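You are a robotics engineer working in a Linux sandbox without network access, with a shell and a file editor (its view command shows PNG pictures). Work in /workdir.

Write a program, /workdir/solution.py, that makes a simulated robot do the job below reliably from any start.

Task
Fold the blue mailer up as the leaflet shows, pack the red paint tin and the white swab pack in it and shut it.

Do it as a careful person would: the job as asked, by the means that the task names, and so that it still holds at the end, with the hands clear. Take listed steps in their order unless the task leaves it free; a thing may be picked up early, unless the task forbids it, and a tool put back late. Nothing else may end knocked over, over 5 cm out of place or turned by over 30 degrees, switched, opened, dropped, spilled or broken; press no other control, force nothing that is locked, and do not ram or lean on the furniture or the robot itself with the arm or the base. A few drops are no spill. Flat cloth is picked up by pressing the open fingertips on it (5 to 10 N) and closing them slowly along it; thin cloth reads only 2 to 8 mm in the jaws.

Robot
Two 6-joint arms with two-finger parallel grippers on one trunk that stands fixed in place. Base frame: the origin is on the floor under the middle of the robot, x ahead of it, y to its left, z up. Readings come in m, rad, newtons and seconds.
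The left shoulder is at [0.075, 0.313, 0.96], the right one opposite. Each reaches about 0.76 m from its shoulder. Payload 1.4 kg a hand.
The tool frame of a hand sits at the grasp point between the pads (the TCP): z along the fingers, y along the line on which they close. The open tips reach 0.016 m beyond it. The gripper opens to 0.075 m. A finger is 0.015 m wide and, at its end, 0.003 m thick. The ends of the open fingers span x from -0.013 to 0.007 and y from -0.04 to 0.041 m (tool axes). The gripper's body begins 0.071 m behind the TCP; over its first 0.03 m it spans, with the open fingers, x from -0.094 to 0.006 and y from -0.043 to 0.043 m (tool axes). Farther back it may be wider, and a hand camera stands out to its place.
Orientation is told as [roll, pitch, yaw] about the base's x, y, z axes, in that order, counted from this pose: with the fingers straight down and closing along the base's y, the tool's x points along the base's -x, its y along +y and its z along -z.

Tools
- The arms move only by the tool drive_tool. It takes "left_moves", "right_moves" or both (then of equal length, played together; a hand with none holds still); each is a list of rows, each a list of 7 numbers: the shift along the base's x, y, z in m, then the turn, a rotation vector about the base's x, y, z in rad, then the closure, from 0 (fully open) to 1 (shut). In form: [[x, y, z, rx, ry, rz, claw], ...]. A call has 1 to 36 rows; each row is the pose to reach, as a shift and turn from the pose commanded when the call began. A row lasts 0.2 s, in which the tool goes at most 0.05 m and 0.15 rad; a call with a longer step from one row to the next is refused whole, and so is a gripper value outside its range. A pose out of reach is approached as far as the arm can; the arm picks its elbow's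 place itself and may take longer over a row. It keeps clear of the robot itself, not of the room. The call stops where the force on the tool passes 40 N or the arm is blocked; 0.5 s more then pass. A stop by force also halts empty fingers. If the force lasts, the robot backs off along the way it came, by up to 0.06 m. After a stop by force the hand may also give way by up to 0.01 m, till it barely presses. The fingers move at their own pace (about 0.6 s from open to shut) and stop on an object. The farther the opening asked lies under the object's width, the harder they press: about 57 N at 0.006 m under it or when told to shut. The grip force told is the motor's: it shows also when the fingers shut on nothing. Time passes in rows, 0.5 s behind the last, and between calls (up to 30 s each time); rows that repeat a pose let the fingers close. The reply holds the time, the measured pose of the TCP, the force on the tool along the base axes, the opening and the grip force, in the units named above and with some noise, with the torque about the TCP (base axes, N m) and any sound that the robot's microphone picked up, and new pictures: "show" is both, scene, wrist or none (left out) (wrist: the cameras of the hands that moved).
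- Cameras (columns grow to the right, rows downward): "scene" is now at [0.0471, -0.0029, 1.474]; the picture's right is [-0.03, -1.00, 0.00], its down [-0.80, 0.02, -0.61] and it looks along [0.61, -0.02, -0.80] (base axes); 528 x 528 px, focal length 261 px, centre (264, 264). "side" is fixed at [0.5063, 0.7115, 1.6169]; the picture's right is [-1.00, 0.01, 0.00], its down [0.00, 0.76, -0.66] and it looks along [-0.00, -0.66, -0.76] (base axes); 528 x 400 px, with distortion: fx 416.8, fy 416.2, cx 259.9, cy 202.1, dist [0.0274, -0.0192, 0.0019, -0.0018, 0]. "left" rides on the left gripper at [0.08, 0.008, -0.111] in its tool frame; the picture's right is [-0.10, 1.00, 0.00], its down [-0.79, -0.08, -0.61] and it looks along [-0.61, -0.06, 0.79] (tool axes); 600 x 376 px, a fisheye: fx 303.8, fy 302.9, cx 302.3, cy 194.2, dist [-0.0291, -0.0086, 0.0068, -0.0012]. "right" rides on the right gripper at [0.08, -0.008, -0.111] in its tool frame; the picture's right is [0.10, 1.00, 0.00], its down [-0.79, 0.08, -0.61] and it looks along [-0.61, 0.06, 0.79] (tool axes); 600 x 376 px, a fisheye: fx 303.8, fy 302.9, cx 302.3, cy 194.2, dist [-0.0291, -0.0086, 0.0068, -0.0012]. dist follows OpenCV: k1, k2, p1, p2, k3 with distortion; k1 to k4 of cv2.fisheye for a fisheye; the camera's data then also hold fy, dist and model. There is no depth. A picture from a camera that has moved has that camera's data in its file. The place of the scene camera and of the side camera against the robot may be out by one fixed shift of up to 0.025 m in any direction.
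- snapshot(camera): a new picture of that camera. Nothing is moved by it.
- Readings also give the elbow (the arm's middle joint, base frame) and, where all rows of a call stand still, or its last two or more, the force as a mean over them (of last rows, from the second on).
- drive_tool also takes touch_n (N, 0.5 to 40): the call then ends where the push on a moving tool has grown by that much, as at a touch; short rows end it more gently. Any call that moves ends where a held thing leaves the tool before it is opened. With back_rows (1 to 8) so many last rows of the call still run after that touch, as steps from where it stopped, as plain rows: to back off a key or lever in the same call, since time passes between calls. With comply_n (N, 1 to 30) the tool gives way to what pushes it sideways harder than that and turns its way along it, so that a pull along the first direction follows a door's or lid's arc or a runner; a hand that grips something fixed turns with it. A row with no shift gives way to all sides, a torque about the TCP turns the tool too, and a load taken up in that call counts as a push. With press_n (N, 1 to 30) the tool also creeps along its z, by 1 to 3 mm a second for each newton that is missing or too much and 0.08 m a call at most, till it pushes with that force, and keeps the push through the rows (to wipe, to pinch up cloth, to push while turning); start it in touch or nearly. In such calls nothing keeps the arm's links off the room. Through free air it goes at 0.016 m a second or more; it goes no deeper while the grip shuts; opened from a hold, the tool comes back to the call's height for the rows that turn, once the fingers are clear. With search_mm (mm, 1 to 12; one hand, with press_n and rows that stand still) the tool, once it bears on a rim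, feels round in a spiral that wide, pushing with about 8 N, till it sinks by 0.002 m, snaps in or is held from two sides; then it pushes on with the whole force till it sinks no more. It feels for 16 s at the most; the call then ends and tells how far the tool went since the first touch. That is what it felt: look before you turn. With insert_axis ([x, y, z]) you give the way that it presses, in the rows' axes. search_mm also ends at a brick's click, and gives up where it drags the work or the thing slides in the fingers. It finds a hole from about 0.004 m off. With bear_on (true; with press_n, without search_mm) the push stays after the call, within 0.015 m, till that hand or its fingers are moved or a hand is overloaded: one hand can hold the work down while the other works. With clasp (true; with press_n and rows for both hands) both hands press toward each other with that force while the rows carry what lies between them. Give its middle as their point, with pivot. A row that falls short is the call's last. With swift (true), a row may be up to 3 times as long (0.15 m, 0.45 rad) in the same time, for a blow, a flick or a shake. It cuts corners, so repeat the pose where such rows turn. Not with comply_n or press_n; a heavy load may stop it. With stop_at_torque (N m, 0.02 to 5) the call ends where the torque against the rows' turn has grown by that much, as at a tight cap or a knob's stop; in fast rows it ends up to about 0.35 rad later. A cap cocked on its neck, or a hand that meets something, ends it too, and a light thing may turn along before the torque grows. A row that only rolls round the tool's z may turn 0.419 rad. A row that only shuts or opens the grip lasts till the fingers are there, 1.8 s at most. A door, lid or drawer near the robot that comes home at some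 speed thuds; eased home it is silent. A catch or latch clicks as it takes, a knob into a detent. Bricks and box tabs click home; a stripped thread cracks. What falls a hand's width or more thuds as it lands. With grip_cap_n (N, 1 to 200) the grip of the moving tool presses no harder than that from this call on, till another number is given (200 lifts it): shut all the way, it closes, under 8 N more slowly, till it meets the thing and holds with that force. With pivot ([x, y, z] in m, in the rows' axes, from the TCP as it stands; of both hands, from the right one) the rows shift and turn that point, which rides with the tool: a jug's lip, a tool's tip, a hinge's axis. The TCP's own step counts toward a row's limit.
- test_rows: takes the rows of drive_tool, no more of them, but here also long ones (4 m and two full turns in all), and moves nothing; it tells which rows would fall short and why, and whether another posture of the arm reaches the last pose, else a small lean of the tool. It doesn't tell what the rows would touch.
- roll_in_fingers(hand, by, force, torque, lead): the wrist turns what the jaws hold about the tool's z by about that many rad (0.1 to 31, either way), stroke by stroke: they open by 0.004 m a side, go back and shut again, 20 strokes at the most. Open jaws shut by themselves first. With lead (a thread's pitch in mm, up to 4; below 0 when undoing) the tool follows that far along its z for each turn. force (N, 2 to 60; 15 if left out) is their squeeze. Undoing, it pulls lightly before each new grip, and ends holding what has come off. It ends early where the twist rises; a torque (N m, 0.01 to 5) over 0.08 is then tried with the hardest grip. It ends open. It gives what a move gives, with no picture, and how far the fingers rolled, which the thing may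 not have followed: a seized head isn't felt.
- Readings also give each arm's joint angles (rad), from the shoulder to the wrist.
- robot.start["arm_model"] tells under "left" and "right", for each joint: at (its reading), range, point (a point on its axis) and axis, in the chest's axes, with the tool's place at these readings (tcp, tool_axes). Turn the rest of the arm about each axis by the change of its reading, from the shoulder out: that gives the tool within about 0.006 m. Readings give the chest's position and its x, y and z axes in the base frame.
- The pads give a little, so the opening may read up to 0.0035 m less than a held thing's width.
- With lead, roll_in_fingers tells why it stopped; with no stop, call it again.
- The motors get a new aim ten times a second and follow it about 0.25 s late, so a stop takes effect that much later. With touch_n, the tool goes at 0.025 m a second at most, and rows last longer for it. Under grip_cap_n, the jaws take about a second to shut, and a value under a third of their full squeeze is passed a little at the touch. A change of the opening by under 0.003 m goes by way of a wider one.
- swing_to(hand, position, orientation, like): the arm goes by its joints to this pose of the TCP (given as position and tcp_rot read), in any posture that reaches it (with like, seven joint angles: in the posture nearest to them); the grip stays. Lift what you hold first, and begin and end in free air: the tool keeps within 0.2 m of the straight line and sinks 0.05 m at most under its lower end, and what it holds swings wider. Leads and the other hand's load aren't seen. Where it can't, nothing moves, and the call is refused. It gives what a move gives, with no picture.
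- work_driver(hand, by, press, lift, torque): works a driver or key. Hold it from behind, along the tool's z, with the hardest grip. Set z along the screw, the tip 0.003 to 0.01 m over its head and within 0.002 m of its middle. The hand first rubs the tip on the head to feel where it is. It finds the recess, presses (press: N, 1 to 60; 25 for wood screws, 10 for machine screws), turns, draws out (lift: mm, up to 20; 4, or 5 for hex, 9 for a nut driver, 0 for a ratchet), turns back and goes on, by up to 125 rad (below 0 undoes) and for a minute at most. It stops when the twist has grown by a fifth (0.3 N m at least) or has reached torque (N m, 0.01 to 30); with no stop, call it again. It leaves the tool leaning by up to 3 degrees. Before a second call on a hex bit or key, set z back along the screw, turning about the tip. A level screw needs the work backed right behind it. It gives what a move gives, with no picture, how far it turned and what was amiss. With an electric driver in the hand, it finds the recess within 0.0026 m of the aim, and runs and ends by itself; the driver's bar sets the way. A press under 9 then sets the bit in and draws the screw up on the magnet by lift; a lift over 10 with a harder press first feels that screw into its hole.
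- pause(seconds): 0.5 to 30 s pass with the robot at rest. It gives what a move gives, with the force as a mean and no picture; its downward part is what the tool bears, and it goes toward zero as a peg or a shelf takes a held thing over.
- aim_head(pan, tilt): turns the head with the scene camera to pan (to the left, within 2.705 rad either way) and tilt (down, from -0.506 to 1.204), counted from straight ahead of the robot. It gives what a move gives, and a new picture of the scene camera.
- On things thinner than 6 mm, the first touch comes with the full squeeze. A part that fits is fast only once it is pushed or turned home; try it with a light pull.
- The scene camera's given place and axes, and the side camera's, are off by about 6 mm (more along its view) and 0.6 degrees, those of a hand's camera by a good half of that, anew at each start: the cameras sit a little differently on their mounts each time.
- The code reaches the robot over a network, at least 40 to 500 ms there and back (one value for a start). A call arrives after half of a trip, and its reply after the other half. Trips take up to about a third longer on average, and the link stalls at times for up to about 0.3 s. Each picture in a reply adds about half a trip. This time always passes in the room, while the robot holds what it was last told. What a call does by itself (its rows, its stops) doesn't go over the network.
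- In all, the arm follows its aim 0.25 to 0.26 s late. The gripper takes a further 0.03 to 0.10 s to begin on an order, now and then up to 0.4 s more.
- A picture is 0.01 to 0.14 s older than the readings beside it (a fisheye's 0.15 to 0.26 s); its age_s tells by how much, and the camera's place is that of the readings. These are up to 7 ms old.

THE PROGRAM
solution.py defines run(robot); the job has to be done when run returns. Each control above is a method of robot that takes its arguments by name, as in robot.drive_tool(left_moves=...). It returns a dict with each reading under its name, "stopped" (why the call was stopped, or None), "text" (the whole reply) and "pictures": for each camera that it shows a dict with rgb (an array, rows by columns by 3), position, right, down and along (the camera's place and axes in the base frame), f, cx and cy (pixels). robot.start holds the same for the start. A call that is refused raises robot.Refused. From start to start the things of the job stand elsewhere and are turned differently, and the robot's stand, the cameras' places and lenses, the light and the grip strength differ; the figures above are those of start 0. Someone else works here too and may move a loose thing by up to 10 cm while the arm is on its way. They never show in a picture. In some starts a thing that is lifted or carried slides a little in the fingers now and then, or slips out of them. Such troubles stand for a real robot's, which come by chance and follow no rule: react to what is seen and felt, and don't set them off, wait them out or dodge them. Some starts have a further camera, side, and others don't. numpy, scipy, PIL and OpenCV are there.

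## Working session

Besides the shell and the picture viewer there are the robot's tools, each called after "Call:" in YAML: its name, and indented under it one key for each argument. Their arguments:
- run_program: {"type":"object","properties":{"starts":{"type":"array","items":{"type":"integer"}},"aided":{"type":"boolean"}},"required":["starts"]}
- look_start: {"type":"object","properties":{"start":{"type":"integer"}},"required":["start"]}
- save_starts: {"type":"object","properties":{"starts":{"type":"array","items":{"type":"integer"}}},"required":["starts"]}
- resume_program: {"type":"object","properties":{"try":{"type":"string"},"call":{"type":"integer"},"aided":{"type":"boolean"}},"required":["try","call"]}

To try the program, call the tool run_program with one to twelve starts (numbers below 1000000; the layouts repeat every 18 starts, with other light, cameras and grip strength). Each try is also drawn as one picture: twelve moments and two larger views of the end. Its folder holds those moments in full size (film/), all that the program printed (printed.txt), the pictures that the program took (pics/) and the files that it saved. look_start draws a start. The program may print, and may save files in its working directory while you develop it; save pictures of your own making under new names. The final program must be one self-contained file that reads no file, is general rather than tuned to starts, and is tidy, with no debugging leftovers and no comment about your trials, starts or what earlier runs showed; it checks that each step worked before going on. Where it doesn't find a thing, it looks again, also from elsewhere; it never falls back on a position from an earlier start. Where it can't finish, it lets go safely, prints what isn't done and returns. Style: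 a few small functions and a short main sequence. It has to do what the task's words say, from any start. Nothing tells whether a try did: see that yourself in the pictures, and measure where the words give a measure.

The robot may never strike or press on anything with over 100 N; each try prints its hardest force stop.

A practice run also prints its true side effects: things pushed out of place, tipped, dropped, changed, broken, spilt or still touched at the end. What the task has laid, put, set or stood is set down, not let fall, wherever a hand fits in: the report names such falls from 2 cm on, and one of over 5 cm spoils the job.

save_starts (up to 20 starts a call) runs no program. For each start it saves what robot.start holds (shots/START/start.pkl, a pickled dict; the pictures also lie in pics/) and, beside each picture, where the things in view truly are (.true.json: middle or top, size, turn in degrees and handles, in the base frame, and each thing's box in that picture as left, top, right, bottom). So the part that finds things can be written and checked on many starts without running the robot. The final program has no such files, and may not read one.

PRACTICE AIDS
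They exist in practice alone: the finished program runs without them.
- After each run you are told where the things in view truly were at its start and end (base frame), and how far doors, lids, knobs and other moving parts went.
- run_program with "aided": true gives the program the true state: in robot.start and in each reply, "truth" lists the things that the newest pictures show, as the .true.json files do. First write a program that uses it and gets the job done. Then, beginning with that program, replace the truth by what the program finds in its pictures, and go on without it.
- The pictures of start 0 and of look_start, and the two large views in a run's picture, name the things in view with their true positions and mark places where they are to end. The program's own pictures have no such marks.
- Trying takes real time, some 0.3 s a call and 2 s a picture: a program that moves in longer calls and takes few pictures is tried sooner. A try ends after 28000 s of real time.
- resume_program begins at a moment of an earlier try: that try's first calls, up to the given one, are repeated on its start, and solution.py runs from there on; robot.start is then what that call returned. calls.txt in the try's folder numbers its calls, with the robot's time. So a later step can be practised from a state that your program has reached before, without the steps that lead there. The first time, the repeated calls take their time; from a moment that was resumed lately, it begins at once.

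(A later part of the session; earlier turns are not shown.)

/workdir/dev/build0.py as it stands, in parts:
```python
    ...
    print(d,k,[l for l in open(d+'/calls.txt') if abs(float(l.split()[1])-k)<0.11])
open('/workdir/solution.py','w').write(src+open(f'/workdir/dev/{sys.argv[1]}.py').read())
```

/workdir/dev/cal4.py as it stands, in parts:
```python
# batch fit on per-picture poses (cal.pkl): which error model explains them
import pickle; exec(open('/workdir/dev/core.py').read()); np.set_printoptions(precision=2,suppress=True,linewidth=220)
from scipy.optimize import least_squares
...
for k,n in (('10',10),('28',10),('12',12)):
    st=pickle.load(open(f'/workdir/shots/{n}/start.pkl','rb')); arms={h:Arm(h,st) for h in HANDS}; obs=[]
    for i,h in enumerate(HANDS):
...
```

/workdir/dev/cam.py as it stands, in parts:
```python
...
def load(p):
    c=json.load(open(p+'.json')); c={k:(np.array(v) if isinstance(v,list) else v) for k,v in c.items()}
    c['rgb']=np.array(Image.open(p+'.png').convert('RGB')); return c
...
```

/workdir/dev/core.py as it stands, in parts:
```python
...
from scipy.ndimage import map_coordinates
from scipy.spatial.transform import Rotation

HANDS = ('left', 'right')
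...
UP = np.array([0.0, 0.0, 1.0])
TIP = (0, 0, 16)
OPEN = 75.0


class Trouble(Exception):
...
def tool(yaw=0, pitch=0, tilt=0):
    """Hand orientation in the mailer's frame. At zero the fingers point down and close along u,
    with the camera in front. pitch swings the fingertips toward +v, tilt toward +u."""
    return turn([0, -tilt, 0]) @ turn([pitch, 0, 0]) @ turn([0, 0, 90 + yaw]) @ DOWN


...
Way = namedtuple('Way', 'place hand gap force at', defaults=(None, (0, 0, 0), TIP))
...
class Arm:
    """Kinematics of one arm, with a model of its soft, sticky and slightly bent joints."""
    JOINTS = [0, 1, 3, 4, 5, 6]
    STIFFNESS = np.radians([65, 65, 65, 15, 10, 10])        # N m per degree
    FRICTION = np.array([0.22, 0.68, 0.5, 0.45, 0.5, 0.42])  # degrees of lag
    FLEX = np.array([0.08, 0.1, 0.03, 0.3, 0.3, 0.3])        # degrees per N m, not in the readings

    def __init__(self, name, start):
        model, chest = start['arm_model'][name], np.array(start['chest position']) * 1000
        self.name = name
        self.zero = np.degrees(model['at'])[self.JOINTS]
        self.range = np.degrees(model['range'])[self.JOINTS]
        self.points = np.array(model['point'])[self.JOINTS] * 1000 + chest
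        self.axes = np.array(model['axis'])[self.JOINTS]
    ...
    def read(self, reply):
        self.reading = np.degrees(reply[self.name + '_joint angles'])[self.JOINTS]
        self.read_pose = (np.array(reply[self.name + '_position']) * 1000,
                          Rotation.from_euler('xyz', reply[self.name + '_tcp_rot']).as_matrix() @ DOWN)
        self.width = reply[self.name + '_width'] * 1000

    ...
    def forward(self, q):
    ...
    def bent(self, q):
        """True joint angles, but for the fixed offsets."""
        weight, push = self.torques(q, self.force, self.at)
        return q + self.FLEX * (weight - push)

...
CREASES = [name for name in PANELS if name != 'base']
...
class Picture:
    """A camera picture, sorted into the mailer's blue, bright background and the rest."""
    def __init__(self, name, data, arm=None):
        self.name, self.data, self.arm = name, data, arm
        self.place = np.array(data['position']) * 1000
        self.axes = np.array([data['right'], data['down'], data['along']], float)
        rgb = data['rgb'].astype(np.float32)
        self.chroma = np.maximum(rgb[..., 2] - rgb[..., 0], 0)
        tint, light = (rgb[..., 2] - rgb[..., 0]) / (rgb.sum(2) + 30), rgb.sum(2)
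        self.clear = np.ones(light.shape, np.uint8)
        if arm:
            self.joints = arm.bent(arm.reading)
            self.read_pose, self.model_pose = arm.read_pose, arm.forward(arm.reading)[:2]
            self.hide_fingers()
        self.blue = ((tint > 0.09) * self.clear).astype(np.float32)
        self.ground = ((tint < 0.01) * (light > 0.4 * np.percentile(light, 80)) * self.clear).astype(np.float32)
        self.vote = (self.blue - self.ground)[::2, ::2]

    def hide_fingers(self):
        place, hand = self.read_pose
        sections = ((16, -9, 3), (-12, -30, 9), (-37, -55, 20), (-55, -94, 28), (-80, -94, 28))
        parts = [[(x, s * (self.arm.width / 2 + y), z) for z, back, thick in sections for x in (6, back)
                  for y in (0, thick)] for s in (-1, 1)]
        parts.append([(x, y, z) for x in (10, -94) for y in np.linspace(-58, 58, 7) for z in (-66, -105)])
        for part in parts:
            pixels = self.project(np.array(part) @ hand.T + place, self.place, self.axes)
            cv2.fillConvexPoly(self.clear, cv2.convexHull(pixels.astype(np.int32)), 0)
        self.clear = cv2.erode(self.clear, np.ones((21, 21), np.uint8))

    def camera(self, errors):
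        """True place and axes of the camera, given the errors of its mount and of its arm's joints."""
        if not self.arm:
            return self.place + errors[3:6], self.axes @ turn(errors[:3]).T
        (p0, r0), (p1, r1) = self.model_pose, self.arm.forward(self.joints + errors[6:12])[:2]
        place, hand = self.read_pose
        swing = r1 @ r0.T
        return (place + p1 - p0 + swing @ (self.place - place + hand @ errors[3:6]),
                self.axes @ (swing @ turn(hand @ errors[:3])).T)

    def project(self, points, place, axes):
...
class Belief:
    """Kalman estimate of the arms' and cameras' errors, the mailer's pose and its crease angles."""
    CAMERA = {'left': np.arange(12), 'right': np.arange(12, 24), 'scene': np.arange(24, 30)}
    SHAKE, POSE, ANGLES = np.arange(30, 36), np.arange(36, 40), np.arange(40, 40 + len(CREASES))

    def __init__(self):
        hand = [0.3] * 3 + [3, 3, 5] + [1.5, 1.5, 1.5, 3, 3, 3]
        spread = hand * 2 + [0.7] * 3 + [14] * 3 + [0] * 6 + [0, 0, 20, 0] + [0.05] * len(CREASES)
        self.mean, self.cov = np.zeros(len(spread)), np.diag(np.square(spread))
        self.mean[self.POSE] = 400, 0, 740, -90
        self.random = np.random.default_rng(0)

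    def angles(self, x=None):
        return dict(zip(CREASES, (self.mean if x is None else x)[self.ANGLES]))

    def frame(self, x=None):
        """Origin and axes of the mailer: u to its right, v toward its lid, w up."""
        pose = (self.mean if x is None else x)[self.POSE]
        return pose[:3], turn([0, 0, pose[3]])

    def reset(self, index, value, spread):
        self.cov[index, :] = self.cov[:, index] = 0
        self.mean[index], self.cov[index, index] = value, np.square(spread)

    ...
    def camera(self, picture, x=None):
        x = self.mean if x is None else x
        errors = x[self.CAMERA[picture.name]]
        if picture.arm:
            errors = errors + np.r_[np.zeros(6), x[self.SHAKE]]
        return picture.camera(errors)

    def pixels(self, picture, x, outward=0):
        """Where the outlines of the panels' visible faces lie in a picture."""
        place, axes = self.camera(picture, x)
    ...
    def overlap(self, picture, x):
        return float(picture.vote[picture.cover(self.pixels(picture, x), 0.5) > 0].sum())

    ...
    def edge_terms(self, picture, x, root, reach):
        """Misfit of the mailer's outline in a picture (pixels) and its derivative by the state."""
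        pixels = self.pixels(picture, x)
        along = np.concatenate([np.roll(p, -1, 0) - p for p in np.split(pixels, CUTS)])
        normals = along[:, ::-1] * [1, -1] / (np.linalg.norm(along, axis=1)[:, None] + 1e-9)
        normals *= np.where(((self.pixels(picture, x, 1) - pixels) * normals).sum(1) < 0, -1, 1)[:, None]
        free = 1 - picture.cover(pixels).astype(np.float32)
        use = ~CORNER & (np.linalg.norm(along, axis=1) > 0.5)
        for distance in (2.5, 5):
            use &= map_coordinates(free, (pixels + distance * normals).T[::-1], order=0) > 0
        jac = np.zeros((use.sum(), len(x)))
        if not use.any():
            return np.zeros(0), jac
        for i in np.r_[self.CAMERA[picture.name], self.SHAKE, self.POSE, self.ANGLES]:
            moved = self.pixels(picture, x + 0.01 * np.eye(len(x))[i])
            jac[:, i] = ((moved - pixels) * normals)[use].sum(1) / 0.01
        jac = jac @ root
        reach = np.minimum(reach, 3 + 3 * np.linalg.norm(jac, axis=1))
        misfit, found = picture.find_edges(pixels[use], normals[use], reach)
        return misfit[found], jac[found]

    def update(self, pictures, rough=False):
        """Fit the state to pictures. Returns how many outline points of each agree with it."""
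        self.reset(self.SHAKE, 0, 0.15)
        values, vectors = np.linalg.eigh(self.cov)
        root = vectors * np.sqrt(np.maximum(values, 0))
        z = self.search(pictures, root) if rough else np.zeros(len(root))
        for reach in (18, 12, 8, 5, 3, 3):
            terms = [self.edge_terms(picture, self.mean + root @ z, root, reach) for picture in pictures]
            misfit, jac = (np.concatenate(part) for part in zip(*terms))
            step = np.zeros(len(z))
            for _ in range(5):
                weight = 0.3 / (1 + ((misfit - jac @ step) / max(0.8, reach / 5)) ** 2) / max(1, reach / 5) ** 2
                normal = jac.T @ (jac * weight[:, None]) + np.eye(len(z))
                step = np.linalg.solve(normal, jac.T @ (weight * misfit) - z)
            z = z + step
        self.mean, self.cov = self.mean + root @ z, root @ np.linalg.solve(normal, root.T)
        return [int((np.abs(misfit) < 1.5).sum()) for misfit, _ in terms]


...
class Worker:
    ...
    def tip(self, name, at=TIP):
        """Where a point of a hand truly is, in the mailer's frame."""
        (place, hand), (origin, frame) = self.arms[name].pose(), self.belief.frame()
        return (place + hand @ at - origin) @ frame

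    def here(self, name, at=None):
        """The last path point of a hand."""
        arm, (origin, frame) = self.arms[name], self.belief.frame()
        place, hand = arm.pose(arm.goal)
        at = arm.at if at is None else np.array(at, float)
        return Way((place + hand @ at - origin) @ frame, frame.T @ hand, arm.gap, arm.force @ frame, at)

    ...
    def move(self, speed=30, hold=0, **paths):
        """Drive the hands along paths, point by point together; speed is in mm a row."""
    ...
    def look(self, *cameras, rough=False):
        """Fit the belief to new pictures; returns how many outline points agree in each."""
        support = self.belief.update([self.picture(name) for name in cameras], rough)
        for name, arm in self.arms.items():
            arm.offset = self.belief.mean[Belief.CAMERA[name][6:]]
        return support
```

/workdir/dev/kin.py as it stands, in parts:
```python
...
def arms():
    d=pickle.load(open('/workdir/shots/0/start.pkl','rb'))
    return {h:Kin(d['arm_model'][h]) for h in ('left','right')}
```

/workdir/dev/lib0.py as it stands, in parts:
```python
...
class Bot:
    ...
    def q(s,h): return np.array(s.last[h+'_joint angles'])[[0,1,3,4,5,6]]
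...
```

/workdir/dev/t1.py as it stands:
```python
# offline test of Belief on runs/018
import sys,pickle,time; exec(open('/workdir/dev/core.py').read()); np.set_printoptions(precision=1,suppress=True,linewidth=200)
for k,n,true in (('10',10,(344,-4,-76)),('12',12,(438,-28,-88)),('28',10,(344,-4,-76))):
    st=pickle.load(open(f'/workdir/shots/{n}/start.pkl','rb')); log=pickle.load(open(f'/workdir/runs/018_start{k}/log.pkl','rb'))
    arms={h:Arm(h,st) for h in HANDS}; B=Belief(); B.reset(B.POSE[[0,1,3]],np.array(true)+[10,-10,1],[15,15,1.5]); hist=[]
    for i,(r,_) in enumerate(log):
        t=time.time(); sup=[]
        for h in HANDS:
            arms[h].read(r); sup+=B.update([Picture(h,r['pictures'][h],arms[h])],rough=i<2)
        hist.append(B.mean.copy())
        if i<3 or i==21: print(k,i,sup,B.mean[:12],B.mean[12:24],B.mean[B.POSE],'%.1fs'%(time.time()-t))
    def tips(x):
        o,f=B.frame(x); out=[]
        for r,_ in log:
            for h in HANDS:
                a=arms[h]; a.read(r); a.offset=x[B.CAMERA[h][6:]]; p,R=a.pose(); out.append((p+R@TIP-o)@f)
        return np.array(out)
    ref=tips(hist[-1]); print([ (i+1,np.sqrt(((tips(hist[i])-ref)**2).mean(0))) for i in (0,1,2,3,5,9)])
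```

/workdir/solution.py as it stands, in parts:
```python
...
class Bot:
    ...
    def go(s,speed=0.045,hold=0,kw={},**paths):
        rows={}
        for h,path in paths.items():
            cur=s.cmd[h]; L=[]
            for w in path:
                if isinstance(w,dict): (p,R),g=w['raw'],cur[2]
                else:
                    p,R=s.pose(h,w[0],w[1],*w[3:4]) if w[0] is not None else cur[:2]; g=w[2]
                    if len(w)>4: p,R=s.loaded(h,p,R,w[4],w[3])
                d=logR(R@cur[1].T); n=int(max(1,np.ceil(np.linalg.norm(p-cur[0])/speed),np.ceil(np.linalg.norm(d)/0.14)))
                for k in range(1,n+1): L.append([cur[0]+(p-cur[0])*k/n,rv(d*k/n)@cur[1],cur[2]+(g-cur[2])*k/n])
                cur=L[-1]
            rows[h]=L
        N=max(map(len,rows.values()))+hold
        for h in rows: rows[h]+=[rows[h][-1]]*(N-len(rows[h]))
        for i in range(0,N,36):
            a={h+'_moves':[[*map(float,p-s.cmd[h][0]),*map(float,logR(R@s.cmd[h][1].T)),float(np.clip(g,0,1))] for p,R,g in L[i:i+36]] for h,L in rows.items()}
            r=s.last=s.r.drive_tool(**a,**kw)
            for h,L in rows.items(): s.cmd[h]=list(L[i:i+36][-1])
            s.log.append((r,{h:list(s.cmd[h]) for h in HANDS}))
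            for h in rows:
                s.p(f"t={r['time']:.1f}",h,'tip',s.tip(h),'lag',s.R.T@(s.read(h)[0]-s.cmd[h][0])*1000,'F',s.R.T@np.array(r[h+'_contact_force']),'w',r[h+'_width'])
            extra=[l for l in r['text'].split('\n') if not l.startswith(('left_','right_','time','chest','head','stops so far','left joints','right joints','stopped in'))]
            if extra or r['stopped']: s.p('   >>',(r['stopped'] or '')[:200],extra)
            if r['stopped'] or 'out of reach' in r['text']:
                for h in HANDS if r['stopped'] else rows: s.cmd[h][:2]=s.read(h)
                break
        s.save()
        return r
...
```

```bash
cd /workdir; python3 - <<'E'
s=open('dev/core.py').read()
s=s.replace('''    SHAKE, POSE, ANGLES = np.arange(30, 36), np.arange(36, 40), np.arange(40, 40 + len(CREASES))
''','''    SHAKE, TRUNK, POSE = np.arange(30, 36), np.arange(36, 42), np.arange(42, 46)
    ANGLES = np.arange(46, 46 + len(CREASES))
''')
s=s.replace('''        spread = hand * 2 + [0.7] * 3 + [14] * 3 + [0] * 6 + [0, 0, 20, 0] + [0.05] * len(CREASES)
''','''        scene, trunk = [0.7] * 3 + [14] * 3, [0.5, 0.7, 3, 4, 4, 4]
        spread = hand * 2 + scene + [0] * 6 + trunk + [0, 0, 20, 0] + [0.05] * len(CREASES)
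''')
s=s.replace('''    def frame(self, x=None):
        """Origin and axes of the mailer: u to its right, v toward its lid, w up."""
        pose = (self.mean if x is None else x)[self.POSE]
        return pose[:3], turn([0, 0, pose[3]])
''','''    def from_room(self, place, axes, x):
        """A pose in the room, in the frame that the arms stand in."""
        swing, chest = turn(x[self.TRUNK[:3]]), 960 * UP
        return swing @ (place - chest) + chest + x[self.TRUNK[3:]], swing @ axes

    def frame(self, x=None):
        """Origin and axes of the mailer: u to its right, v toward its lid, w up."""
        x = self.mean if x is None else x
        return self.from_room(x[self.POSE[:3]], turn(x[self.POSE[3]] * UP), x)
''')
s=s.replace('''        if picture.arm:
            errors = errors + np.r_[np.zeros(6), x[self.SHAKE]]
        return picture.camera(errors)
''','''        if picture.arm:
            return picture.camera(errors + np.r_[np.zeros(6), x[self.SHAKE]])
        place, axes = picture.camera(errors)
        place, axes = self.from_room(place, axes.T, x)
        return place, axes.T
''')
s=s.replace("self.SHAKE, self.POSE, self.ANGLES]:","self.SHAKE, self.TRUNK, self.POSE, self.ANGLES]:")
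s=s.replace("FLEX = np.array([0.08, 0.1, 0.03, 0.3, 0.3, 0.3])  ","FLEX = np.array([0.08, 0.09, 0.04, 0.3, 0.2, 0.2])")
s=s.replace("[1.5, 1.5, 1.5, 3, 3, 3]","[2, 1, 1, 3, 2, 2.5]")
s+='''

def find_blank(worker):
    """First guess at the flat blank's pose from the scene camera, then a fit to its outline."""
    belief, picture = worker.belief, worker.picture('scene')
    count, labels, stats, _ = cv2.connectedComponentsWithStats(picture.blue.astype(np.uint8))
    if count < 2:
        return False
    rows, columns = np.nonzero(labels == 1 + stats[1:, cv2.CC_STAT_AREA].argmax())
    data = picture.data
    rays = np.c_[(columns - data['cx']) / data['f'], (rows - data['cy']) / data['f'], np.ones(len(rows))] @ picture.axes
    depths = (belief.mean[belief.POSE[2]] - picture.place[2]) / np.minimum(rays[:, 2], -0.1)
    middle = np.average(picture.place + depths[:, None] * rays, axis=0, weights=depths ** 3)
    guesses = []
    for yaw in range(-180, 180, 6):
        x = belief.mean.copy()
        x[belief.POSE[[0, 1, 3]]] = *(middle - turn(yaw * UP) @ [0, 55, 0])[:2], yaw
        guesses.append((belief.overlap(picture, x), *x[belief.POSE[[0, 1, 3]]]))
    belief.reset(belief.POSE[[0, 1, 3]], max(guesses)[1:], [30, 30, 6])
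    return belief.update([picture], rough=True)[0] > 120
'''
open('dev/core.py','w').write(s)
E
cat > dev/devx.py <<'E'


# ---------------------------------------------------------------- dev hooks
import pickle
np.set_printoptions(precision=1, suppress=True, linewidth=200)
_Worker = Worker
class Worker(_Worker):
    def __init__(s, robot):
        s.out = open('out.txt', 'w'); s.states = {}; s.pics = []; s.t = robot.start['time']; s.dry = 'DRY' in globals(); s.tr = {}; s.misses = {}
        if 'STATE' in globals():
            s.robot = robot; d = pickle.loads(STATE); s.arms = {}; s.belief = Belief(); s.belief.mean, s.belief.cov = d['B']
            for h in HANDS: s.arms[h] = Arm.__new__(Arm); s.arms[h].__dict__.update(d[h])
            s.__dict__.update(d.get('extra', {}))
        else: _Worker.__init__(s, robot)
        s.truth(robot.start)
    def p(s, *a): print(*a, file=s.out, flush=True)
    def truth(s, r):
        t = r.get('truth') or []
        s.seen = {x['name']: x for x in (t['things'] if isinstance(t, dict) else t)}; s.tr.update(s.seen)
    def save(s):
        if s.dry: return
        ex = {k: v for k, v in s.__dict__.items() if k in ('memo',)}
        s.states[round(s.t, 1)] = pickle.dumps(dict(B=(s.belief.mean, s.belief.cov), extra=ex, **{h: s.arms[h].__dict__ for h in HANDS}))
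        pickle.dump(s.states, open('states.pkl', 'wb'))
    def note_miss(s, name, miss):
        if miss > 1: s.misses[name] = max(s.misses.get(name, 0), miss)
    def send(s, rows, options):
        ok = _Worker.send(s, rows, options); r = s.reply; s.t = r['time']; fr = s.belief.frame()[1]
        for h in rows[0]:
            w = s.here(h); a = s.arms[h]
            s.p(f"t={s.t:.1f}", h[0], 'at', s.tip(h, w.at), 'err', s.tip(h, w.at) - w.place, 'F', -np.array(r[h + '_contact_force']) @ fr, 'w%.1f' % a.width, 'MISS %.0f' % s.misses.pop(h) if h in s.misses else '')
        extra = [l[:230] for l in r['text'].split('\n') if l and not l.startswith(('left_', 'right_', 'time', 'chest', 'head', 'stops so far', 'left joints', 'right joints', 'stopped in'))]
        if extra or r['stopped']: s.p('   >>', (r['stopped'] or '')[:200], extra)
        s.save(); return ok
    def picture(s, name):
        r = s.robot.snapshot(camera=name); s.truth(r); s.last_pic = p = Picture(name, r['pictures'][name], s.arms.get(name))
        s.pics.append(p); s.allseen.update(s.seen); return p
    allseen = {}
    def angles_true(s):
        d = {n[12:].replace(' wall', '').replace(' lid wing', ' wing').replace(' flap', ''): t['now'] for n, t in s.allseen.items() if 'now' in t}
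        return d
    def look(s, *cams, **kw):
        if s.dry: return [200] * len(cams)
        s.allseen = {}; s.pics = []; before = (s.belief.mean.copy(), s.belief.cov.copy())
        sup = _Worker.look(s, *cams, **kw); m = s.allseen.get('blue mailer', {}); T = s.angles_true(); A = s.belief.angles()
        s.p('LOOK', cams, sup, s.belief.mean[Belief.POSE], 'true', m.get('centre'), m.get('yaw'), ' '.join(f"{''.join(x[0] for x in k.split()) if ' ' in k else k}={A[k]:.0f}/{T.get(k, '?')}" for k in CREASES if abs(A[k]) > 2 or abs(T.get(k, 0)) > 2))
        s.n = getattr(s, 'n', 0) + 1
        pickle.dump(dict(before=before, after=s.belief.mean, T=T, m=m, kw=kw, pics=[(p.name, p.data, dict(p.arm.__dict__) if p.arm else None) for p in s.pics]), open(f'look{s.t:06.1f}_{s.n}.pkl', 'wb'))
        s.save(); return sup
    def snap(s, *cams):
        if s.dry: return
        s.allseen = {}
        for c in cams: s.truth(s.robot.snapshot(camera=c)); s.allseen.update(s.seen)
        m = s.allseen.get('blue mailer', {})
        s.p('SNAP', m.get('centre'), m.get('yaw'), m.get('tilt', ''), {k: v for k, v in s.angles_true().items() if abs(v) > 1})
_find_blank = find_blank
def find_blank(w):
    if w.dry:
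        m = w.tr['blue mailer']; w.belief.mean[Belief.POSE] = m['centre'][0] * 1000, m['centre'][1] * 1000, 740, m['yaw']; return True
    ok = _find_blank(w); m = w.tr.get('blue mailer', {}); w.p('FIND', ok, w.belief.mean[Belief.POSE], m.get('centre'), m.get('yaw')); return ok

E
cat > dev/build.py <<'E'
# python3 dev/build.py EXP [RUN TIME]  -> solution.py = core + devx + steps + EXP
import sys,pickle,glob,os
rd=lambda n: open(f'/workdir/dev/{n}.py').read()
src=rd('core')+rd('devx')
if len(sys.argv)>2:
    d=sorted(glob.glob(f'/workdir/runs/{sys.argv[2]}*'))[0]; st=pickle.load(open(d+'/states.pkl','rb')); t=float(sys.argv[3]); k=min(st,key=lambda x:abs(x-t))
    src+=f'\nSTATE={st[k]!r}\n'
    print(os.path.basename(d),k,[l.strip() for l in open(d+'/calls.txt') if abs(float(l.split()[1])-k)<0.11])
open('/workdir/solution.py','w').write(src+(rd('steps') if os.path.exists('/workdir/dev/steps.py') else '')+'\n'+rd(sys.argv[1]))
E
cat > dev/dry.py <<'E'
# kinematic dry run: python3 dev/dry.py START [v]
import sys,pickle,json,os,numpy as np
os.makedirs('/tmp/dry',exist_ok=True); os.chdir('/tmp/dry')
G={'DRY':True}; exec(open('/workdir/solution.py').read(),G)
Rot,turn,DOWN=G['Rotation'],G['turn'],G['DOWN']
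class R:
    class Refused(Exception): pass
    def __init__(s,n):
        s.start=pickle.load(open(f'/workdir/shots/{n}/start.pkl','rb'))
        s.T=json.load(open(f'/workdir/shots/{n}/pics/000_scene.true.json')); s.start['truth']=s.T; s.t=0
    def rep(s):
        r=dict(time=s.t,text='',stopped=None,truth=s.T)
        for h,a in s.w.arms.items():
            p,Q=a.forward(a.goal)[:2]
            r.update({h+'_position':p/1000,h+'_tcp_rot':Rot.from_matrix(Q@DOWN).as_euler('xyz'),h+'_width':max(a.gap,3)/1000,h+'_contact_force':[0,0,0],h+'_joint angles':np.radians(np.insert(a.goal,2,0))})
        return r
    def drive_tool(s,**k):
        s.t+=0.2*len(k.get('left_moves',k.get('right_moves')))+0.8
        return s.rep()
    def pause(s,seconds): s.t+=seconds; return s.rep()
W=G['Worker']; init=W.__init__
def i2(s,robot): init(s,robot); robot.w=s
W.__init__=i2
r=R(int(sys.argv[1])); G['run'](r); print('time',round(r.t))
for l in open('out.txt'):
    if 'MISS' in l or 'CLASH' in l or len(sys.argv)>2: print(l.strip())
E
cat > dev/t2.py <<'E'
import sys,pickle,time,json; exec(open('/workdir/dev/core.py').read()); np.set_printoptions(precision=1,suppress=True,linewidth=200)
for n in range(18):
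    st=pickle.load(open(f'/workdir/shots/{n}/start.pkl','rb'))
    class Rb:
        start=st
        def snapshot(s,camera): return st
    w=Worker(Rb()); ok=find_blank(w); T=json.load(open(f'/workdir/shots/{n}/pics/000_scene.true.json')); T=T['things'] if isinstance(T,dict) else T
    m=[t for t in T if t['name']=='blue mailer'][0]; print(n,ok,w.belief.mean[Belief.POSE]-[m['centre'][0]*1000,m['centre'][1]*1000,740,m['yaw']], st['left_position'],st['right_position'])
E
python3 dev/t2.py
```

```text
0 True [  0.2   6.8 -12.5   0.3] [0.3097, 0.5462, 0.9531] [0.2735, -0.4475, 0.9494]
1 True [ 12.7   7.9 -17.1  -0.3] [0.2798, 0.4394, 0.9511] [0.2843, -0.1723, 1.0147]
2 True [ -5.3   4.2 -17.3  -0.3] [0.2485, 0.4816, 1.0042] [0.2771, -0.4454, 0.9495]
3 True [  4.6  -3.6 -20.1   0.4] [0.2919, 0.1606, 0.9803] [0.3528, -0.4907, 0.9512]
4 True [ 18.7   5.9 -22.7   0.7] [0.3738, 0.4493, 0.953] [0.3508, -0.254, 0.9519]
5 True [ 10.7   3.2 -19.2   0.5] [0.3053, 0.386, 0.9842] [0.1978, -0.5233, 1.0084]
6 True [  9.6   5.2 -15.8  -0.7] [0.3086, 0.2445, 0.9996] [0.2612, -0.0763, 1.0087]
7 True [ -1.6  -8.9 -15.4   0.2] [0.316, 0.1076, 0.9825] [0.25, -0.4809, 1.0117]
8 True [  8.    3.5 -22.4   0.9] [0.3149, 0.2391, 1.0208] [0.2688, -0.0402, 0.9519]
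9 True [ 14.1   6.  -13.3  -0.3] [0.2837, 0.1811, 1.0008] [0.3215, -0.0876, 0.9516]
10 True [  6.7  -3.2 -12.2   0.4] [0.2602, 0.0794, 1.0045] [0.3418, -0.196, 0.9561]
11 True [  2.4   1.3 -16.5   0.6] [0.2602, 0.0809, 0.9829] [0.3596, -0.1625, 0.9517]
12 True [ 10.9 -11.2 -20.3  -0. ] [0.2531, 0.1034, 1.0129] [0.2407, -0.4836, 1.0171]
13 True [ 15.5  11.4 -19.2   0.4] [0.2748, 0.4426, 0.997] [0.2489, -0.4811, 1.0171]
14 True [ -0.   -0.5 -11.    0.1] [0.2831, 0.4336, 1.0108] [0.2399, -0.489, 0.978]
15 True [  2.9  -0.8 -14.8   0.4] [0.2644, 0.0783, 1.0153] [0.3125, -0.2378, 0.9879]
16 True [  9.3  -0.8 -13.3   0.5] [0.3051, 0.3865, 0.9498] [0.3673, -0.2873, 0.9517]
17 True [  9.4   2.9 -11.7   0.6] [0.317, 0.103, 0.9525] [0.2421, -0.4912, 0.9502]
```

```bash
cd /workdir; for c in -30 -200; do sed -i "s/self.chroma = np.maximum(rgb\[..., 2\] - rgb\[..., 0\], [-0-9]*)/self.chroma = np.maximum(rgb[..., 2] - rgb[..., 0], $c)/" dev/core.py; python3 dev/t2.py | cut -d']' -f1 | cut -d'[' -f2 | awk '{printf "%s ", $3}'; echo; done
```

```text
-9. -11. -13.2 -15. -16.9 -15.5 -13.1 -10.6 -16.5 -8.5 -8.2 -12.4 -15.7 -14.2 -6.2 -9.2 -8.9 -7.9 
-6.9 -7.2 -11. -12.6 -13. -12.6 -8.6 -7.8 -12.2 -6.5 -4.5 -10.9 -12.1 -11.3 -2.8 -7.6 -5. -4.7 
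```

```bash
cd /workdir; python3 - <<'E'
s=open('dev/core.py').read()
s=s.replace("rgb[..., 0], -200)","rgb[..., 0], -30)")
s=s.replace('''    ANGLES = np.arange(46, 46 + len(CREASES))
''','''    BLEED = {'left': 46, 'right': 47, 'scene': 48}
    ANGLES = np.arange(49, 49 + len(CREASES))
''')
s=s.replace("[0, 0, 20, 0] + [0.05]","[0, 0, 20, 0] + [0.3] * 3 + [0.05]")
s=s.replace("        self.random =","        self.mean[list(self.BLEED.values())] = 0.5, 0.5, 1.0\n        self.random =")
s=s.replace('''        jac = jac @ root
''','''        jac[:, self.BLEED[picture.name]] = -1
        jac, pixels = jac @ root, pixels - x[self.BLEED[picture.name]] * normals
''')
open('dev/core.py','w').write(s)
s=open('dev/t1.py').read().replace("B.mean[B.POSE],","B.mean[B.TRUNK],B.mean[B.POSE],B.mean[46:48],").replace("i<3 or i==21","i==21")
open('dev/t1.py','w').write(s)
E
python3 dev/t2.py | cut -d']' -f1 | cut -d'[' -f2 | awk '{printf "%s ", $3}'; echo; python3 dev/t1.py
```

```text
-3.7 -3.4 -6.9 -7.3 -8.7 -10.3 -4.7 -4.5 -7.6 -1.3 -1. -6.8 -8.7 -7.8 0.7 -2.4 -1.7 -1.1 
10 21 [141, 189] [ 0.1 -0.2 -0.  -4.   0.9  5.2 -3.   0.7  0.1  1.6  2.4 -1.1] [ 0.1 -0.1 -0.  -2.3  2.9  3.5  3.9 -0.4 -0.3 -6.3 -0.   1.8] [0.  1.1 3.1 0.3 0.6 0.5] [354.6  -1.4 740.2 -75.1] [0.2 0.1] 0.8s
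[(1, array([2.8, 2.8, 3.1])), (2, array([1.2, 1.3, 2.3])), (3, array([1. , 0.6, 1.3])), (4, array([1. , 0.8, 1.5])), (6, array([0.3, 0.5, 0.7])), (10, array([0.5, 0.3, 0.4]))]
12 21 [154, 236] [ 0.1 -0.2  0.1  2.  -0.8 -7.   0.8 -0.6 -0.2  1.6  1.1 -3.4] [-0.1 -0.1 -0.1 -3.2  5.3 -4.1 -0.2 -0.5 -0.3  2.  -1.1 -1.3] [ 0.   0.9 -0.4 -0.8  1.   0.4] [433.8 -26.5 744.3 -87.7] [0. 0.] 0.6s
[(1, array([5.2, 3.8, 6. ])), (2, array([4.5, 2.1, 3.6])), (3, array([2.9, 1.1, 2.6])), (4, array([2.7, 1.3, 2.8])), (6, array([1.3, 0.9, 1.8])), (10, array([0.5, 0.4, 1. ]))]
28 21 [164, 189] [-0.1 -0.   0.   3.3 -0.2 -6.6 -3.   0.6  0.2  1.6  2.4 -1.2] [-0.2 -0.1  0.   2.3 -0.4 -4.2  3.9 -0.4 -0.3 -6.3 -0.1  1.5] [0.  1.1 3.2 0.4 0.3 0.4] [354.3  -2.1 740.7 -75.2] [0.1 0.1] 0.7s
[(1, array([2.1, 4.8, 4.5])), (2, array([2.1, 2.9, 2.7])), (3, array([1. , 1.6, 1.6])), (4, array([0.5, 1.1, 2.7])), (6, array([0.3, 0.5, 1.4])), (10, array([0.4, 0.2, 0.4]))]
```

```bash
cd /workdir; sed -i 's/= 0.5, 0.5, 1.0/= 0.1, 0.1, 1.2/; s/+ \[0.3\] \* 3 + \[0.05\]/+ [0.15, 0.15, 0.3] + [0.05]/' dev/core.py; cat > dev/t3.py <<'E'
import pickle; exec(open('/workdir/dev/core.py').read()); from PIL import Image
M={('10','left'):[.1,-.2,0,-4,.9,5.2],('10','right'):[.1,-.1,0,-2.3,2.9,3.5],('12','left'):[.1,-.2,.1,2,-.8,-7],('12','right'):[-.1,-.1,-.1,-3.2,5.3,-4.1],('28','left'):[-.1,0,0,3.3,-.2,-6.6],('28','right'):[-.2,-.1,0,2.3,-.4,-4.2]}
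rows=[]
for (k,h),m in M.items():
    st=pickle.load(open(f'/workdir/shots/10/start.pkl','rb')); log=pickle.load(open(f'/workdir/runs/018_start{k}/log.pkl','rb')); a=Arm(h,st)
    r=[r for r,_ in log if r[h+'_width']>0.07][1]; a.read(r); p=Picture(h,r['pictures'][h],a); pl,R=a.read_pose
    cam=(p.place+R@np.array(m[3:]),p.axes@turn(R@np.array(m[:3])).T); T=[]
    for s in (-1,1):
        P=np.array([(6,s*(a.width/2+y),z) for y,z in((0,-30),(0,16),(3,16),(10,-24))]+[(-9,s*a.width/2,16)])@R.T+pl; q=p.project(P,*cam); c=q[1].astype(int)
        I=cv2.resize(p.data['rgb'][c[1]-20:c[1]+50,c[0]-25:c[0]+25],None,fx=5,fy=5,interpolation=cv2.INTER_CUBIC); q=((q-c+[25.5,20.5])*5).astype(np.int32)
        I=(255*(I/255.)**0.6).astype(np.uint8); cv2.polylines(I,[q[:4]],False,(255,0,0),1); cv2.circle(I,tuple(q[4].tolist()),3,(0,255,0),1); T.append(I)
    rows.append(np.hstack(T))
Image.fromarray(np.vstack([np.hstack(rows[0::2]),np.hstack(rows[1::2])])).save('/workdir/pics/a.png')
E
python3 dev/t3.py
```

```text
(no output)
```

View /workdir/pics/a.png

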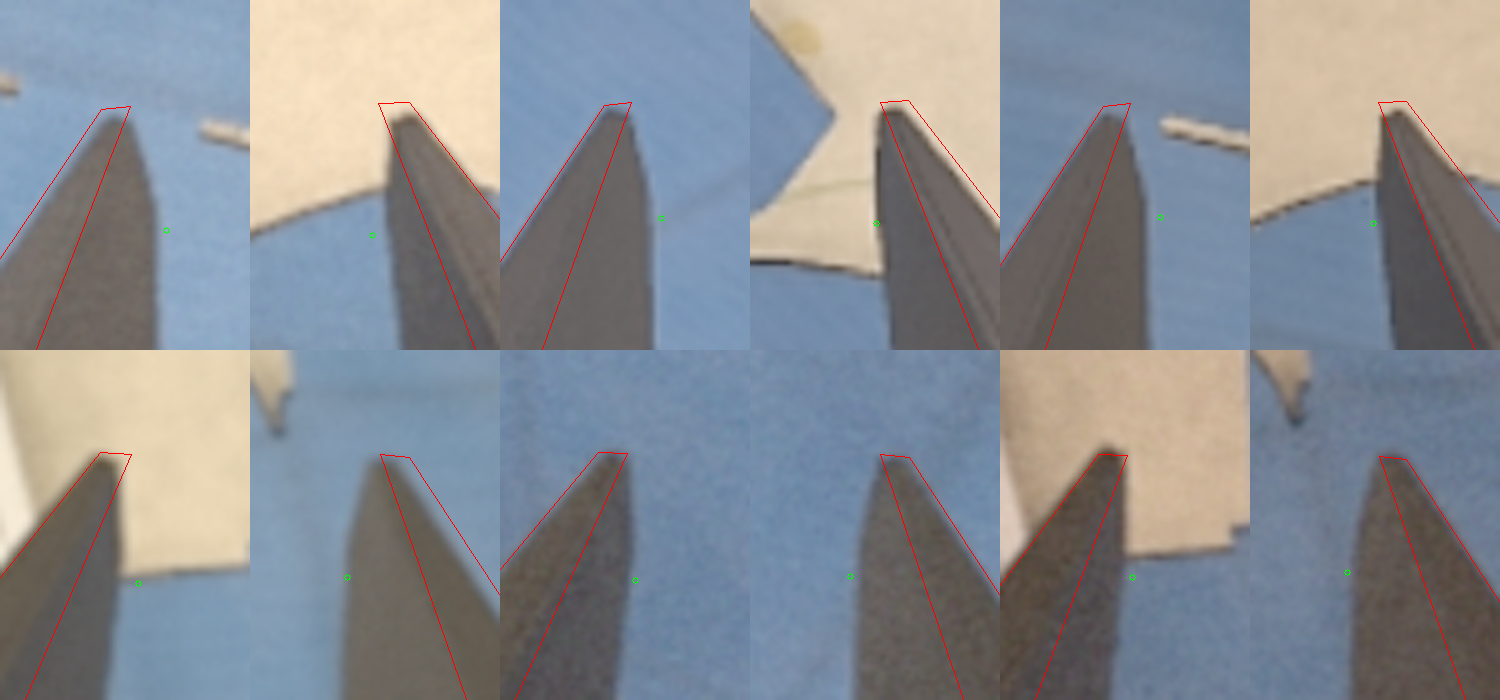

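```bash
cd /workdir; python3 - <<'E'
s=open('dev/core.py').read()
s=s.replace('''        self.clear = np.ones(light.shape, np.uint8)
''','''        self.clear = np.ones(light.shape, np.uint8)
        self.dark = (tint < 0.06) & (light < 0.55 * np.percentile(light, 85))
''')
s=s.replace('''            self.joints = arm.bent(arm.reading)
''','''            self.joints, self.width = arm.bent(arm.reading), arm.width
''')
s=s.replace("s * (self.arm.width / 2 + y)","s * (self.width / 2 + y)")
s=s.replace('''    def camera(self, errors):
''','''    def fingertips(self, errors):
        """Pixels of the two fingertips, given the errors of the camera's mount."""
        place, hand = self.read_pose
        tips = np.array([(APEX_X, s * (self.width / 2 + APEX_Y), 16) for s in (-1, 1)]) @ hand.T + place
        return self.project(tips, self.place + hand @ errors[3:6], self.axes @ turn(hand @ errors[:3]).T)

    def find_fingertips(self):
        """Pixels at which the two dark fingers end."""
        solid = cv2.morphologyEx(self.dark.astype(np.uint8), cv2.MORPH_OPEN, np.ones((3, 3), np.uint8))
        found = []
        for column, row in self.fingertips(np.zeros(6)).astype(int):
            labels = cv2.connectedComponents(solid[row - 35:row + 45, column - 40:column + 40])[1]
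            rows, columns = np.nonzero(labels == np.bincount(labels[-1], minlength=2)[1:].argmax() + 1)
            top = rows <= rows.min() + 2 if len(rows) else []
            found.append((columns[top].mean() + column - 40, rows.min() + row - 35) if len(rows) else (np.nan,) * 2)
        return np.array(found)

    def camera(self, errors):
''')
s=s.replace('''    def update(self, pictures, rough=False):
''','''    def fit_mount(self, pictures):
        """Place a hand's camera by where it sees that hand's own open fingertips."""
        picture, index = pictures[0], self.CAMERA[pictures[0].name][:6]
        seen = np.nanmedian([p.find_fingertips() for p in pictures], axis=0)
        expected, jac = picture.fingertips(self.mean[index]), np.zeros((4, len(self.mean)))
        for i, change in zip(index, np.eye(6)):
            jac[:, i] = (picture.fingertips(self.mean[index] + 0.1 * change) - expected).ravel() / 0.1
        misfit, spread = (seen - expected).ravel(), jac @ self.cov @ jac.T + np.eye(4)
        if misfit @ np.linalg.solve(spread, misfit) < 30:
            gain = self.cov @ jac.T @ np.linalg.inv(spread)
            self.mean, self.cov = self.mean + gain @ misfit, self.cov - gain @ jac @ self.cov

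    def update(self, pictures, rough=False):
''')
s=s.replace("OPEN = 75.0\n","OPEN = 75.0\nAPEX_X, APEX_Y = 5.0, 1.3\n")
s=s.replace('''        support = self.belief.update([self.picture(name) for name in cameras], rough)
        for name, arm in self.arms.items():
            arm.offset = self.belief.mean[Belief.CAMERA[name][6:]]
        return support
''','''        self.pictures = [self.picture(name) for name in cameras]
        support = [self.belief.update([picture], rough)[0] for picture in self.pictures]
        self.recalibrate()
        return support

    def recalibrate(self):
        for name, arm in self.arms.items():
            arm.offset = self.belief.mean[Belief.CAMERA[name][6:]]
''')
s=s.replace("        self.random =","        self.mean[self.TRUNK[1]] = 0.7\n        self.random =")
open('dev/core.py','w').write(s)
E
cat > dev/t3.py <<'E'
import pickle; exec(open('/workdir/dev/core.py').read()); np.set_printoptions(precision=1,suppress=True,linewidth=200)
M={('10','left'):[.1,-.2,0,-4,.9,5.2],('10','right'):[.1,-.1,0,-2.3,2.9,3.5],('12','left'):[.1,-.2,.1,2,-.8,-7],('12','right'):[-.1,-.1,-.1,-3.2,5.3,-4.1],('28','left'):[-.1,0,0,3.3,-.2,-6.6],('28','right'):[-.2,-.1,0,2.3,-.4,-4.2]}
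for (k,h),m in M.items():
    st=pickle.load(open(f'/workdir/shots/10/start.pkl','rb')); log=pickle.load(open(f'/workdir/runs/018_start{k}/log.pkl','rb')); a=Arm(h,st); E=[]
    for r in [r for r,_ in log if r[h+'_width']>0.07]:
        a.read(r); p=Picture(h,r['pictures'][h],a); E.append((p.find_fingertips()-p.fingertips(np.array(m))).ravel())
    print(k,h,len(E),np.median(E,0),np.abs(E-np.median(E,0)).max(1))
E
python3 dev/t3.py
```

```text
10 left 4 [-1.1  2.   2.8  1.4] [1.  0.8 2.  0.5]
10 right 6 [-3.2 -1.3 -1.1 -1.4] [1.5 2.1 0.7 1.4 1.6 0.9]
12 left 6 [-1.5  1.2  0.3  0.5] [2.2 0.2 1.2 0.2 1.1 1.1]
12 right 3 [-1.5 -0.5  1.5  0.3] [1.1 0.7 0.4]
28 left 4 [-2.3  1.8  2.  -0.2] [16.2  0.7  1.1  2.4]
28 right 6 [-1.1 -2.   1.2 -1.1] [1.4 0.6 1.7 1.6 1.7 1.2]
```

```bash
cd /workdir; sed -i 's/APEX_X, APEX_Y = 5.0, 1.3/APEX_X, APEX_Y = 5.0, 2.0/; s/jac @ self.cov @ jac.T + np.eye(4)/jac @ self.cov @ jac.T + 2 * np.eye(4)/' dev/core.py
cat > dev/steps.py <<'E'


# ---------------------------------------------------------------- the job

def mirrored(way):
    """A right-hand path point for the left hand."""
    flip, swap = np.diag([-1.0, 1, 1]), np.diag([1.0, -1, 1])
    return Way(flip @ way.place, flip @ way.hand @ swap, way.gap, flip @ way.force, swap @ way.at)


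def sided(name, path):
    return path if name == 'right' else [mirrored(way) for way in path]


def both(path):
    return {name: sided(name, path) for name in HANDS}


def outer_tip(gap):
    """Inner edge of the right hand's right fingertip."""
    return -1.5, -gap / 2, 16


def calibrate(worker):
    """Look at the flat blank with both hand cameras from several postures."""
    views = {name: [] for name in HANDS}
    for i, (place, hand) in enumerate((((130, 60, 150), tool(40, 20, -10)), ((120, 40, 90), tool(70, 0, -45)),
                                       ((150, 130, 70), tool(30, 45, 0)), ((120, 90, 50), tool(0, 0, 0)))):
        worker.move(**both([Way(place, hand, OPEN)]), hold=1)
        worker.look(*HANDS, rough=i < 2)
        for picture in worker.pictures:
            views[picture.name].append(picture)
    for pictures in views.values():
        worker.belief.fit_mount(pictures)
    worker.recalibrate()


def arc(crease, radius, angle):
    """Point at this distance from an upward-folding crease at u = crease, and the way out along the panel."""
    out = np.array([np.cos(np.radians(angle)), 0, np.sin(np.radians(angle))])
    return np.array([crease, 0, 1.5]) + radius * out, out
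E
cat > dev/e5.py <<'E'
def run(robot):
    w=Worker(robot); find_blank(w); calibrate(w); w.p(w.belief.mean[:24]); w.p(tool()@outer_tip(75))
    T=tool(0,0,-5); at=outer_tip(75); v=np.array([0,87,0])
    w.move(speed=(20,5),hold=1,**both([Way((154,87,15),T,75,at=at),Way((154,87,0),T,75,(0,0,-2),at)])); w.look('left','right')
    w.move(speed=3,hold=1,**both([Way((148,87,0),T,75,(-10,0,-1.5),at)]))
    path=[]
    for a in range(5,61,5):
        p,o=arc(95,53,a); path.append(Way(p+v-[0,0,1],T,75,-10*o+min(a/10,3)*np.array([-o[2],0,o[0]]),at))
    w.move(speed=10,**both(path)); w.snap('left','right')
    w.move(speed=10,**both([Way(p+v+[0,0,10],T,75,at=at),Way((160,87,70),T,75,at=at)])); w.snap('left','right')
E
python3 dev/build.py e5; python3 dev/dry.py 10 v | tail -14
```

```text
Traceback (most recent call last):
  File "/workdir/dev/dry.py", line 24, in <module>
    r=R(int(sys.argv[1])); G['run'](r); print('time',round(r.t))
                           ~~~~~~~~^^^
  File "<string>", line 633, in run
  File "<string>", line 620, in calibrate
AttributeError: 'Worker' object has no attribute 'pictures'. Did you mean: 'picture'?
```

```bash
cd /workdir; python3 - <<'E'
s=open('dev/devx.py').read()
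s=s.replace("if s.dry: return [200] * len(cams)","if s.dry: s.pictures = []; return [200] * len(cams)")
s+="if 'DRY' in globals(): Belief.fit_mount = lambda *a: None\n"
open('dev/devx.py','w').write(s)
E
python3 dev/build.py e5; python3 dev/dry.py 10 v | tail -20
```

```text
time 21
t=2.8 l at [-130.   60.  150.] err [0. 0. 0.] F [0. 0. 0.] w75.0
t=2.8 r at [130.  60. 150.] err [ 0. -0. -0.] F [0. 0. 0.] w75.0
t=5.4 l at [-120.   40.   90.] err [0. 0. 0.] F [0. 0. 0.] w75.0
t=5.4 r at [120.  40.  90.] err [0. 0. 0.] F [0. 0. 0.] w75.0
t=8.4 l at [-150.  130.   70.] err [0. 0. 0.] F [0. 0. 0.] w75.0
t=8.4 r at [150. 130.  70.] err [ 0. -0.  0.] F [0. 0. 0.] w75.0
t=11.2 l at [-120.   90.   50.] err [0. 0. 0.] F [0. 0. 0.] w75.0
t=11.2 r at [120.   89.9  50. ] err [0. 0. 0.] F [0. 0. 0.] w75.0
[0. 0. 0. 0. 0. 0. 0. 0. 0. 0. 0. 0. 0. 0. 0. 0. 0. 0. 0. 0. 0. 0. 0. 0.]
[ 37.5   1.5 -16. ]
t=13.4 l at [-154.   87.    0.] err [0. 0. 0.] F [0. 0. 0.] w75.0
t=13.4 r at [154.   86.9   0. ] err [ 0. -0.  0.] F [0. 0. 0.] w75.0
t=15.0 l at [-148.1   86.9    0. ] err [0. 0. 0.] F [0. 0. 0.] w75.0
t=15.0 r at [148.   86.9   0. ] err [0. 0. 0.] F [0. 0. 0.] w75.0
t=18.2 l at [-121.5   87.    46.4] err [0. 0. 0.] F [0. 0. 0.] w75.0
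t=18.2 r at [121.5  87.   46.4] err [-0. -0. -0.] F [0. 0. 0.] w75.0
t=20.6 l at [-160.   87.   70.] err [-0.  0.  0.] F [0. 0. 0.] w75.0
t=20.6 r at [160.  87.  70.] err [0. 0. 0.] F [0. 0. 0.] w75.0
```

Call:
run_program:
  starts: [10]
  aided: true

```text
start 10: the program ran to its end; ended at 41 s after 23 calls; force stops 0; side effects: none; picture: runs/019_start10/film.png
truly, at the start (base frame, m): blue mailer middle [0.344, -0.004, 0.741], turned -76.0 degrees; red paint tin middle [0.382, 0.308, 0.749], turned 156.0 degrees; blue mailer inside top [0.348, -0.003, 0.743], turned -76.0 degrees; white swab pack middle [0.27, -0.332, 0.75], turned -10.0 degrees; blue mailer right wall top middle [0.385, -0.166, 0.741], turned to 0.0 degrees (shut 90.0, open 0.0); blue mailer right inner wall middle [0.394, -0.2, 0.741], turned to 0.0 degrees (shut 90.0, open 0.0); blue mailer right outer wall middle [0.376, -0.131, 0.741], turned to -0.0 degrees (shut 90.0, open 0.0); blue mailer right front ear middle [0.287, -0.144, 0.741], turned to -0.0 degrees (shut 90.0, open 0.0); blue mailer right back ear middle [0.461, -0.1, 0.741], turned to 0.0 degrees (shut 90.0, open 0.0); blue mailer left front ear middle [0.227, 0.091, 0.741], turned to -0.0 degrees (shut 90.0, open 0.0); blue mailer left outer wall middle [0.312, 0.123, 0.741], turned to -0.0 degrees (shut 90.0, open 0.0); blue mailer left wall top middle [0.303, 0.157, 0.741], turned to 0.0 degrees (shut 90.0, open 0.0); blue mailer front wall middle [0.256, -0.027, 0.741], turned to 0.0 degrees (shut 90.0, open 0.0); blue mailer left inner wall middle [0.294, 0.192, 0.741], turned to 0.0 degrees (shut 90.0, open 0.0); blue mailer left back ear middle [0.402, 0.135, 0.741], turned to 0.0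 degrees (shut 90.0, open 0.0); blue mailer back wall middle [0.433, 0.018, 0.741], turned to -0.0 degrees (shut 90.0, open 0.0)
truly, at the end (base frame, m): blue mailer middle [0.349, -0.04, 0.742], turned -76.0 degrees; red paint tin middle [0.382, 0.308, 0.749], turned 156.0 degrees; blue mailer inside top [0.353, -0.039, 0.743], turned -76.0 degrees; white swab pack middle [0.27, -0.332, 0.75], turned -10.0 degrees; blue mailer right back ear middle [0.465, -0.137, 0.742], turned to 0.2 degrees (shut 90.0, open 0.0); blue mailer left back ear middle [0.408, 0.099, 0.742], turned to 1.2 degrees (shut 90.0, open 0.0); blue mailer left wall top middle [0.31, 0.122, 0.741], turned to 0.0 degrees (shut 90.0, open 0.0); blue mailer back wall middle [0.438, -0.019, 0.741], turned to 0.0 degrees (shut 90.0, open 0.0); blue mailer right outer wall middle [0.38, -0.168, 0.742], turned to 0.1 degrees (shut 90.0, open 0.0); blue mailer left outer wall middle [0.318, 0.087, 0.742], turned to -0.0 degrees (shut 90.0, open 0.0); blue mailer left inner wall middle [0.301, 0.156, 0.742], turned to 0.0 degrees (shut 90.0, open 0.0); blue mailer right lid wing middle [0.552, -0.105, 0.742], turned to -0.0 degrees (shut 90.0, open 0.0); blue mailer left lid wing middle [0.5, 0.111, 0.742], turned to 0.1 degrees (shut 90.0, open 0.0); blue mailer right wall top middle [0.388, -0.202, 0.742], turned to 0.1 degrees (shut 90.0, open 0.0); blue mailer lid middle [0.525, 0.002, 0.742], turned to 0.0 degrees (shut 90.0, open 0.0); blue mailer right inner wall middle [0.397, -0.237, 0.742], turned to -0.1 degrees (shut 90.0, open 0.0)
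truly, parts that move: blue mailer right wall top turns from 90 (shut) to 0 (open) degrees: 0 at the start, 0 to 1 on the way, 0.1 at the end; blue mailer right inner wall turns from 90 (shut) to 0 (open) degrees: 0 at the start, -0.1 to 0 on the way, -0.1 at the end; blue mailer right outer wall turns from 90 (shut) to 0 (open) degrees: -0 at the start, -0.1 to 0.2 on the way, 0.1 at the end; blue mailer right front ear turns from 90 (shut) to 0 (open) degrees: -0 at the start, -0 to -0 on the way, -0 at the end; blue mailer right back ear turns from 90 (shut) to 0 (open) degrees: 0 at the start, 0 to 0.2 on the way, 0.2 at the end; blue mailer left front ear turns from 90 (shut) to 0 (open) degrees: -0 at the start, -0 to -0 on the way, -0 at the end; blue mailer left outer wall turns from 90 (shut) to 0 (open) degrees: -0 at the start, -0 to -0 on the way, -0 at the end; blue mailer left wall top turns from 90 (shut) to 0 (open) degrees: 0 at the start, 0 to 0 on the way, 0 at the end
```

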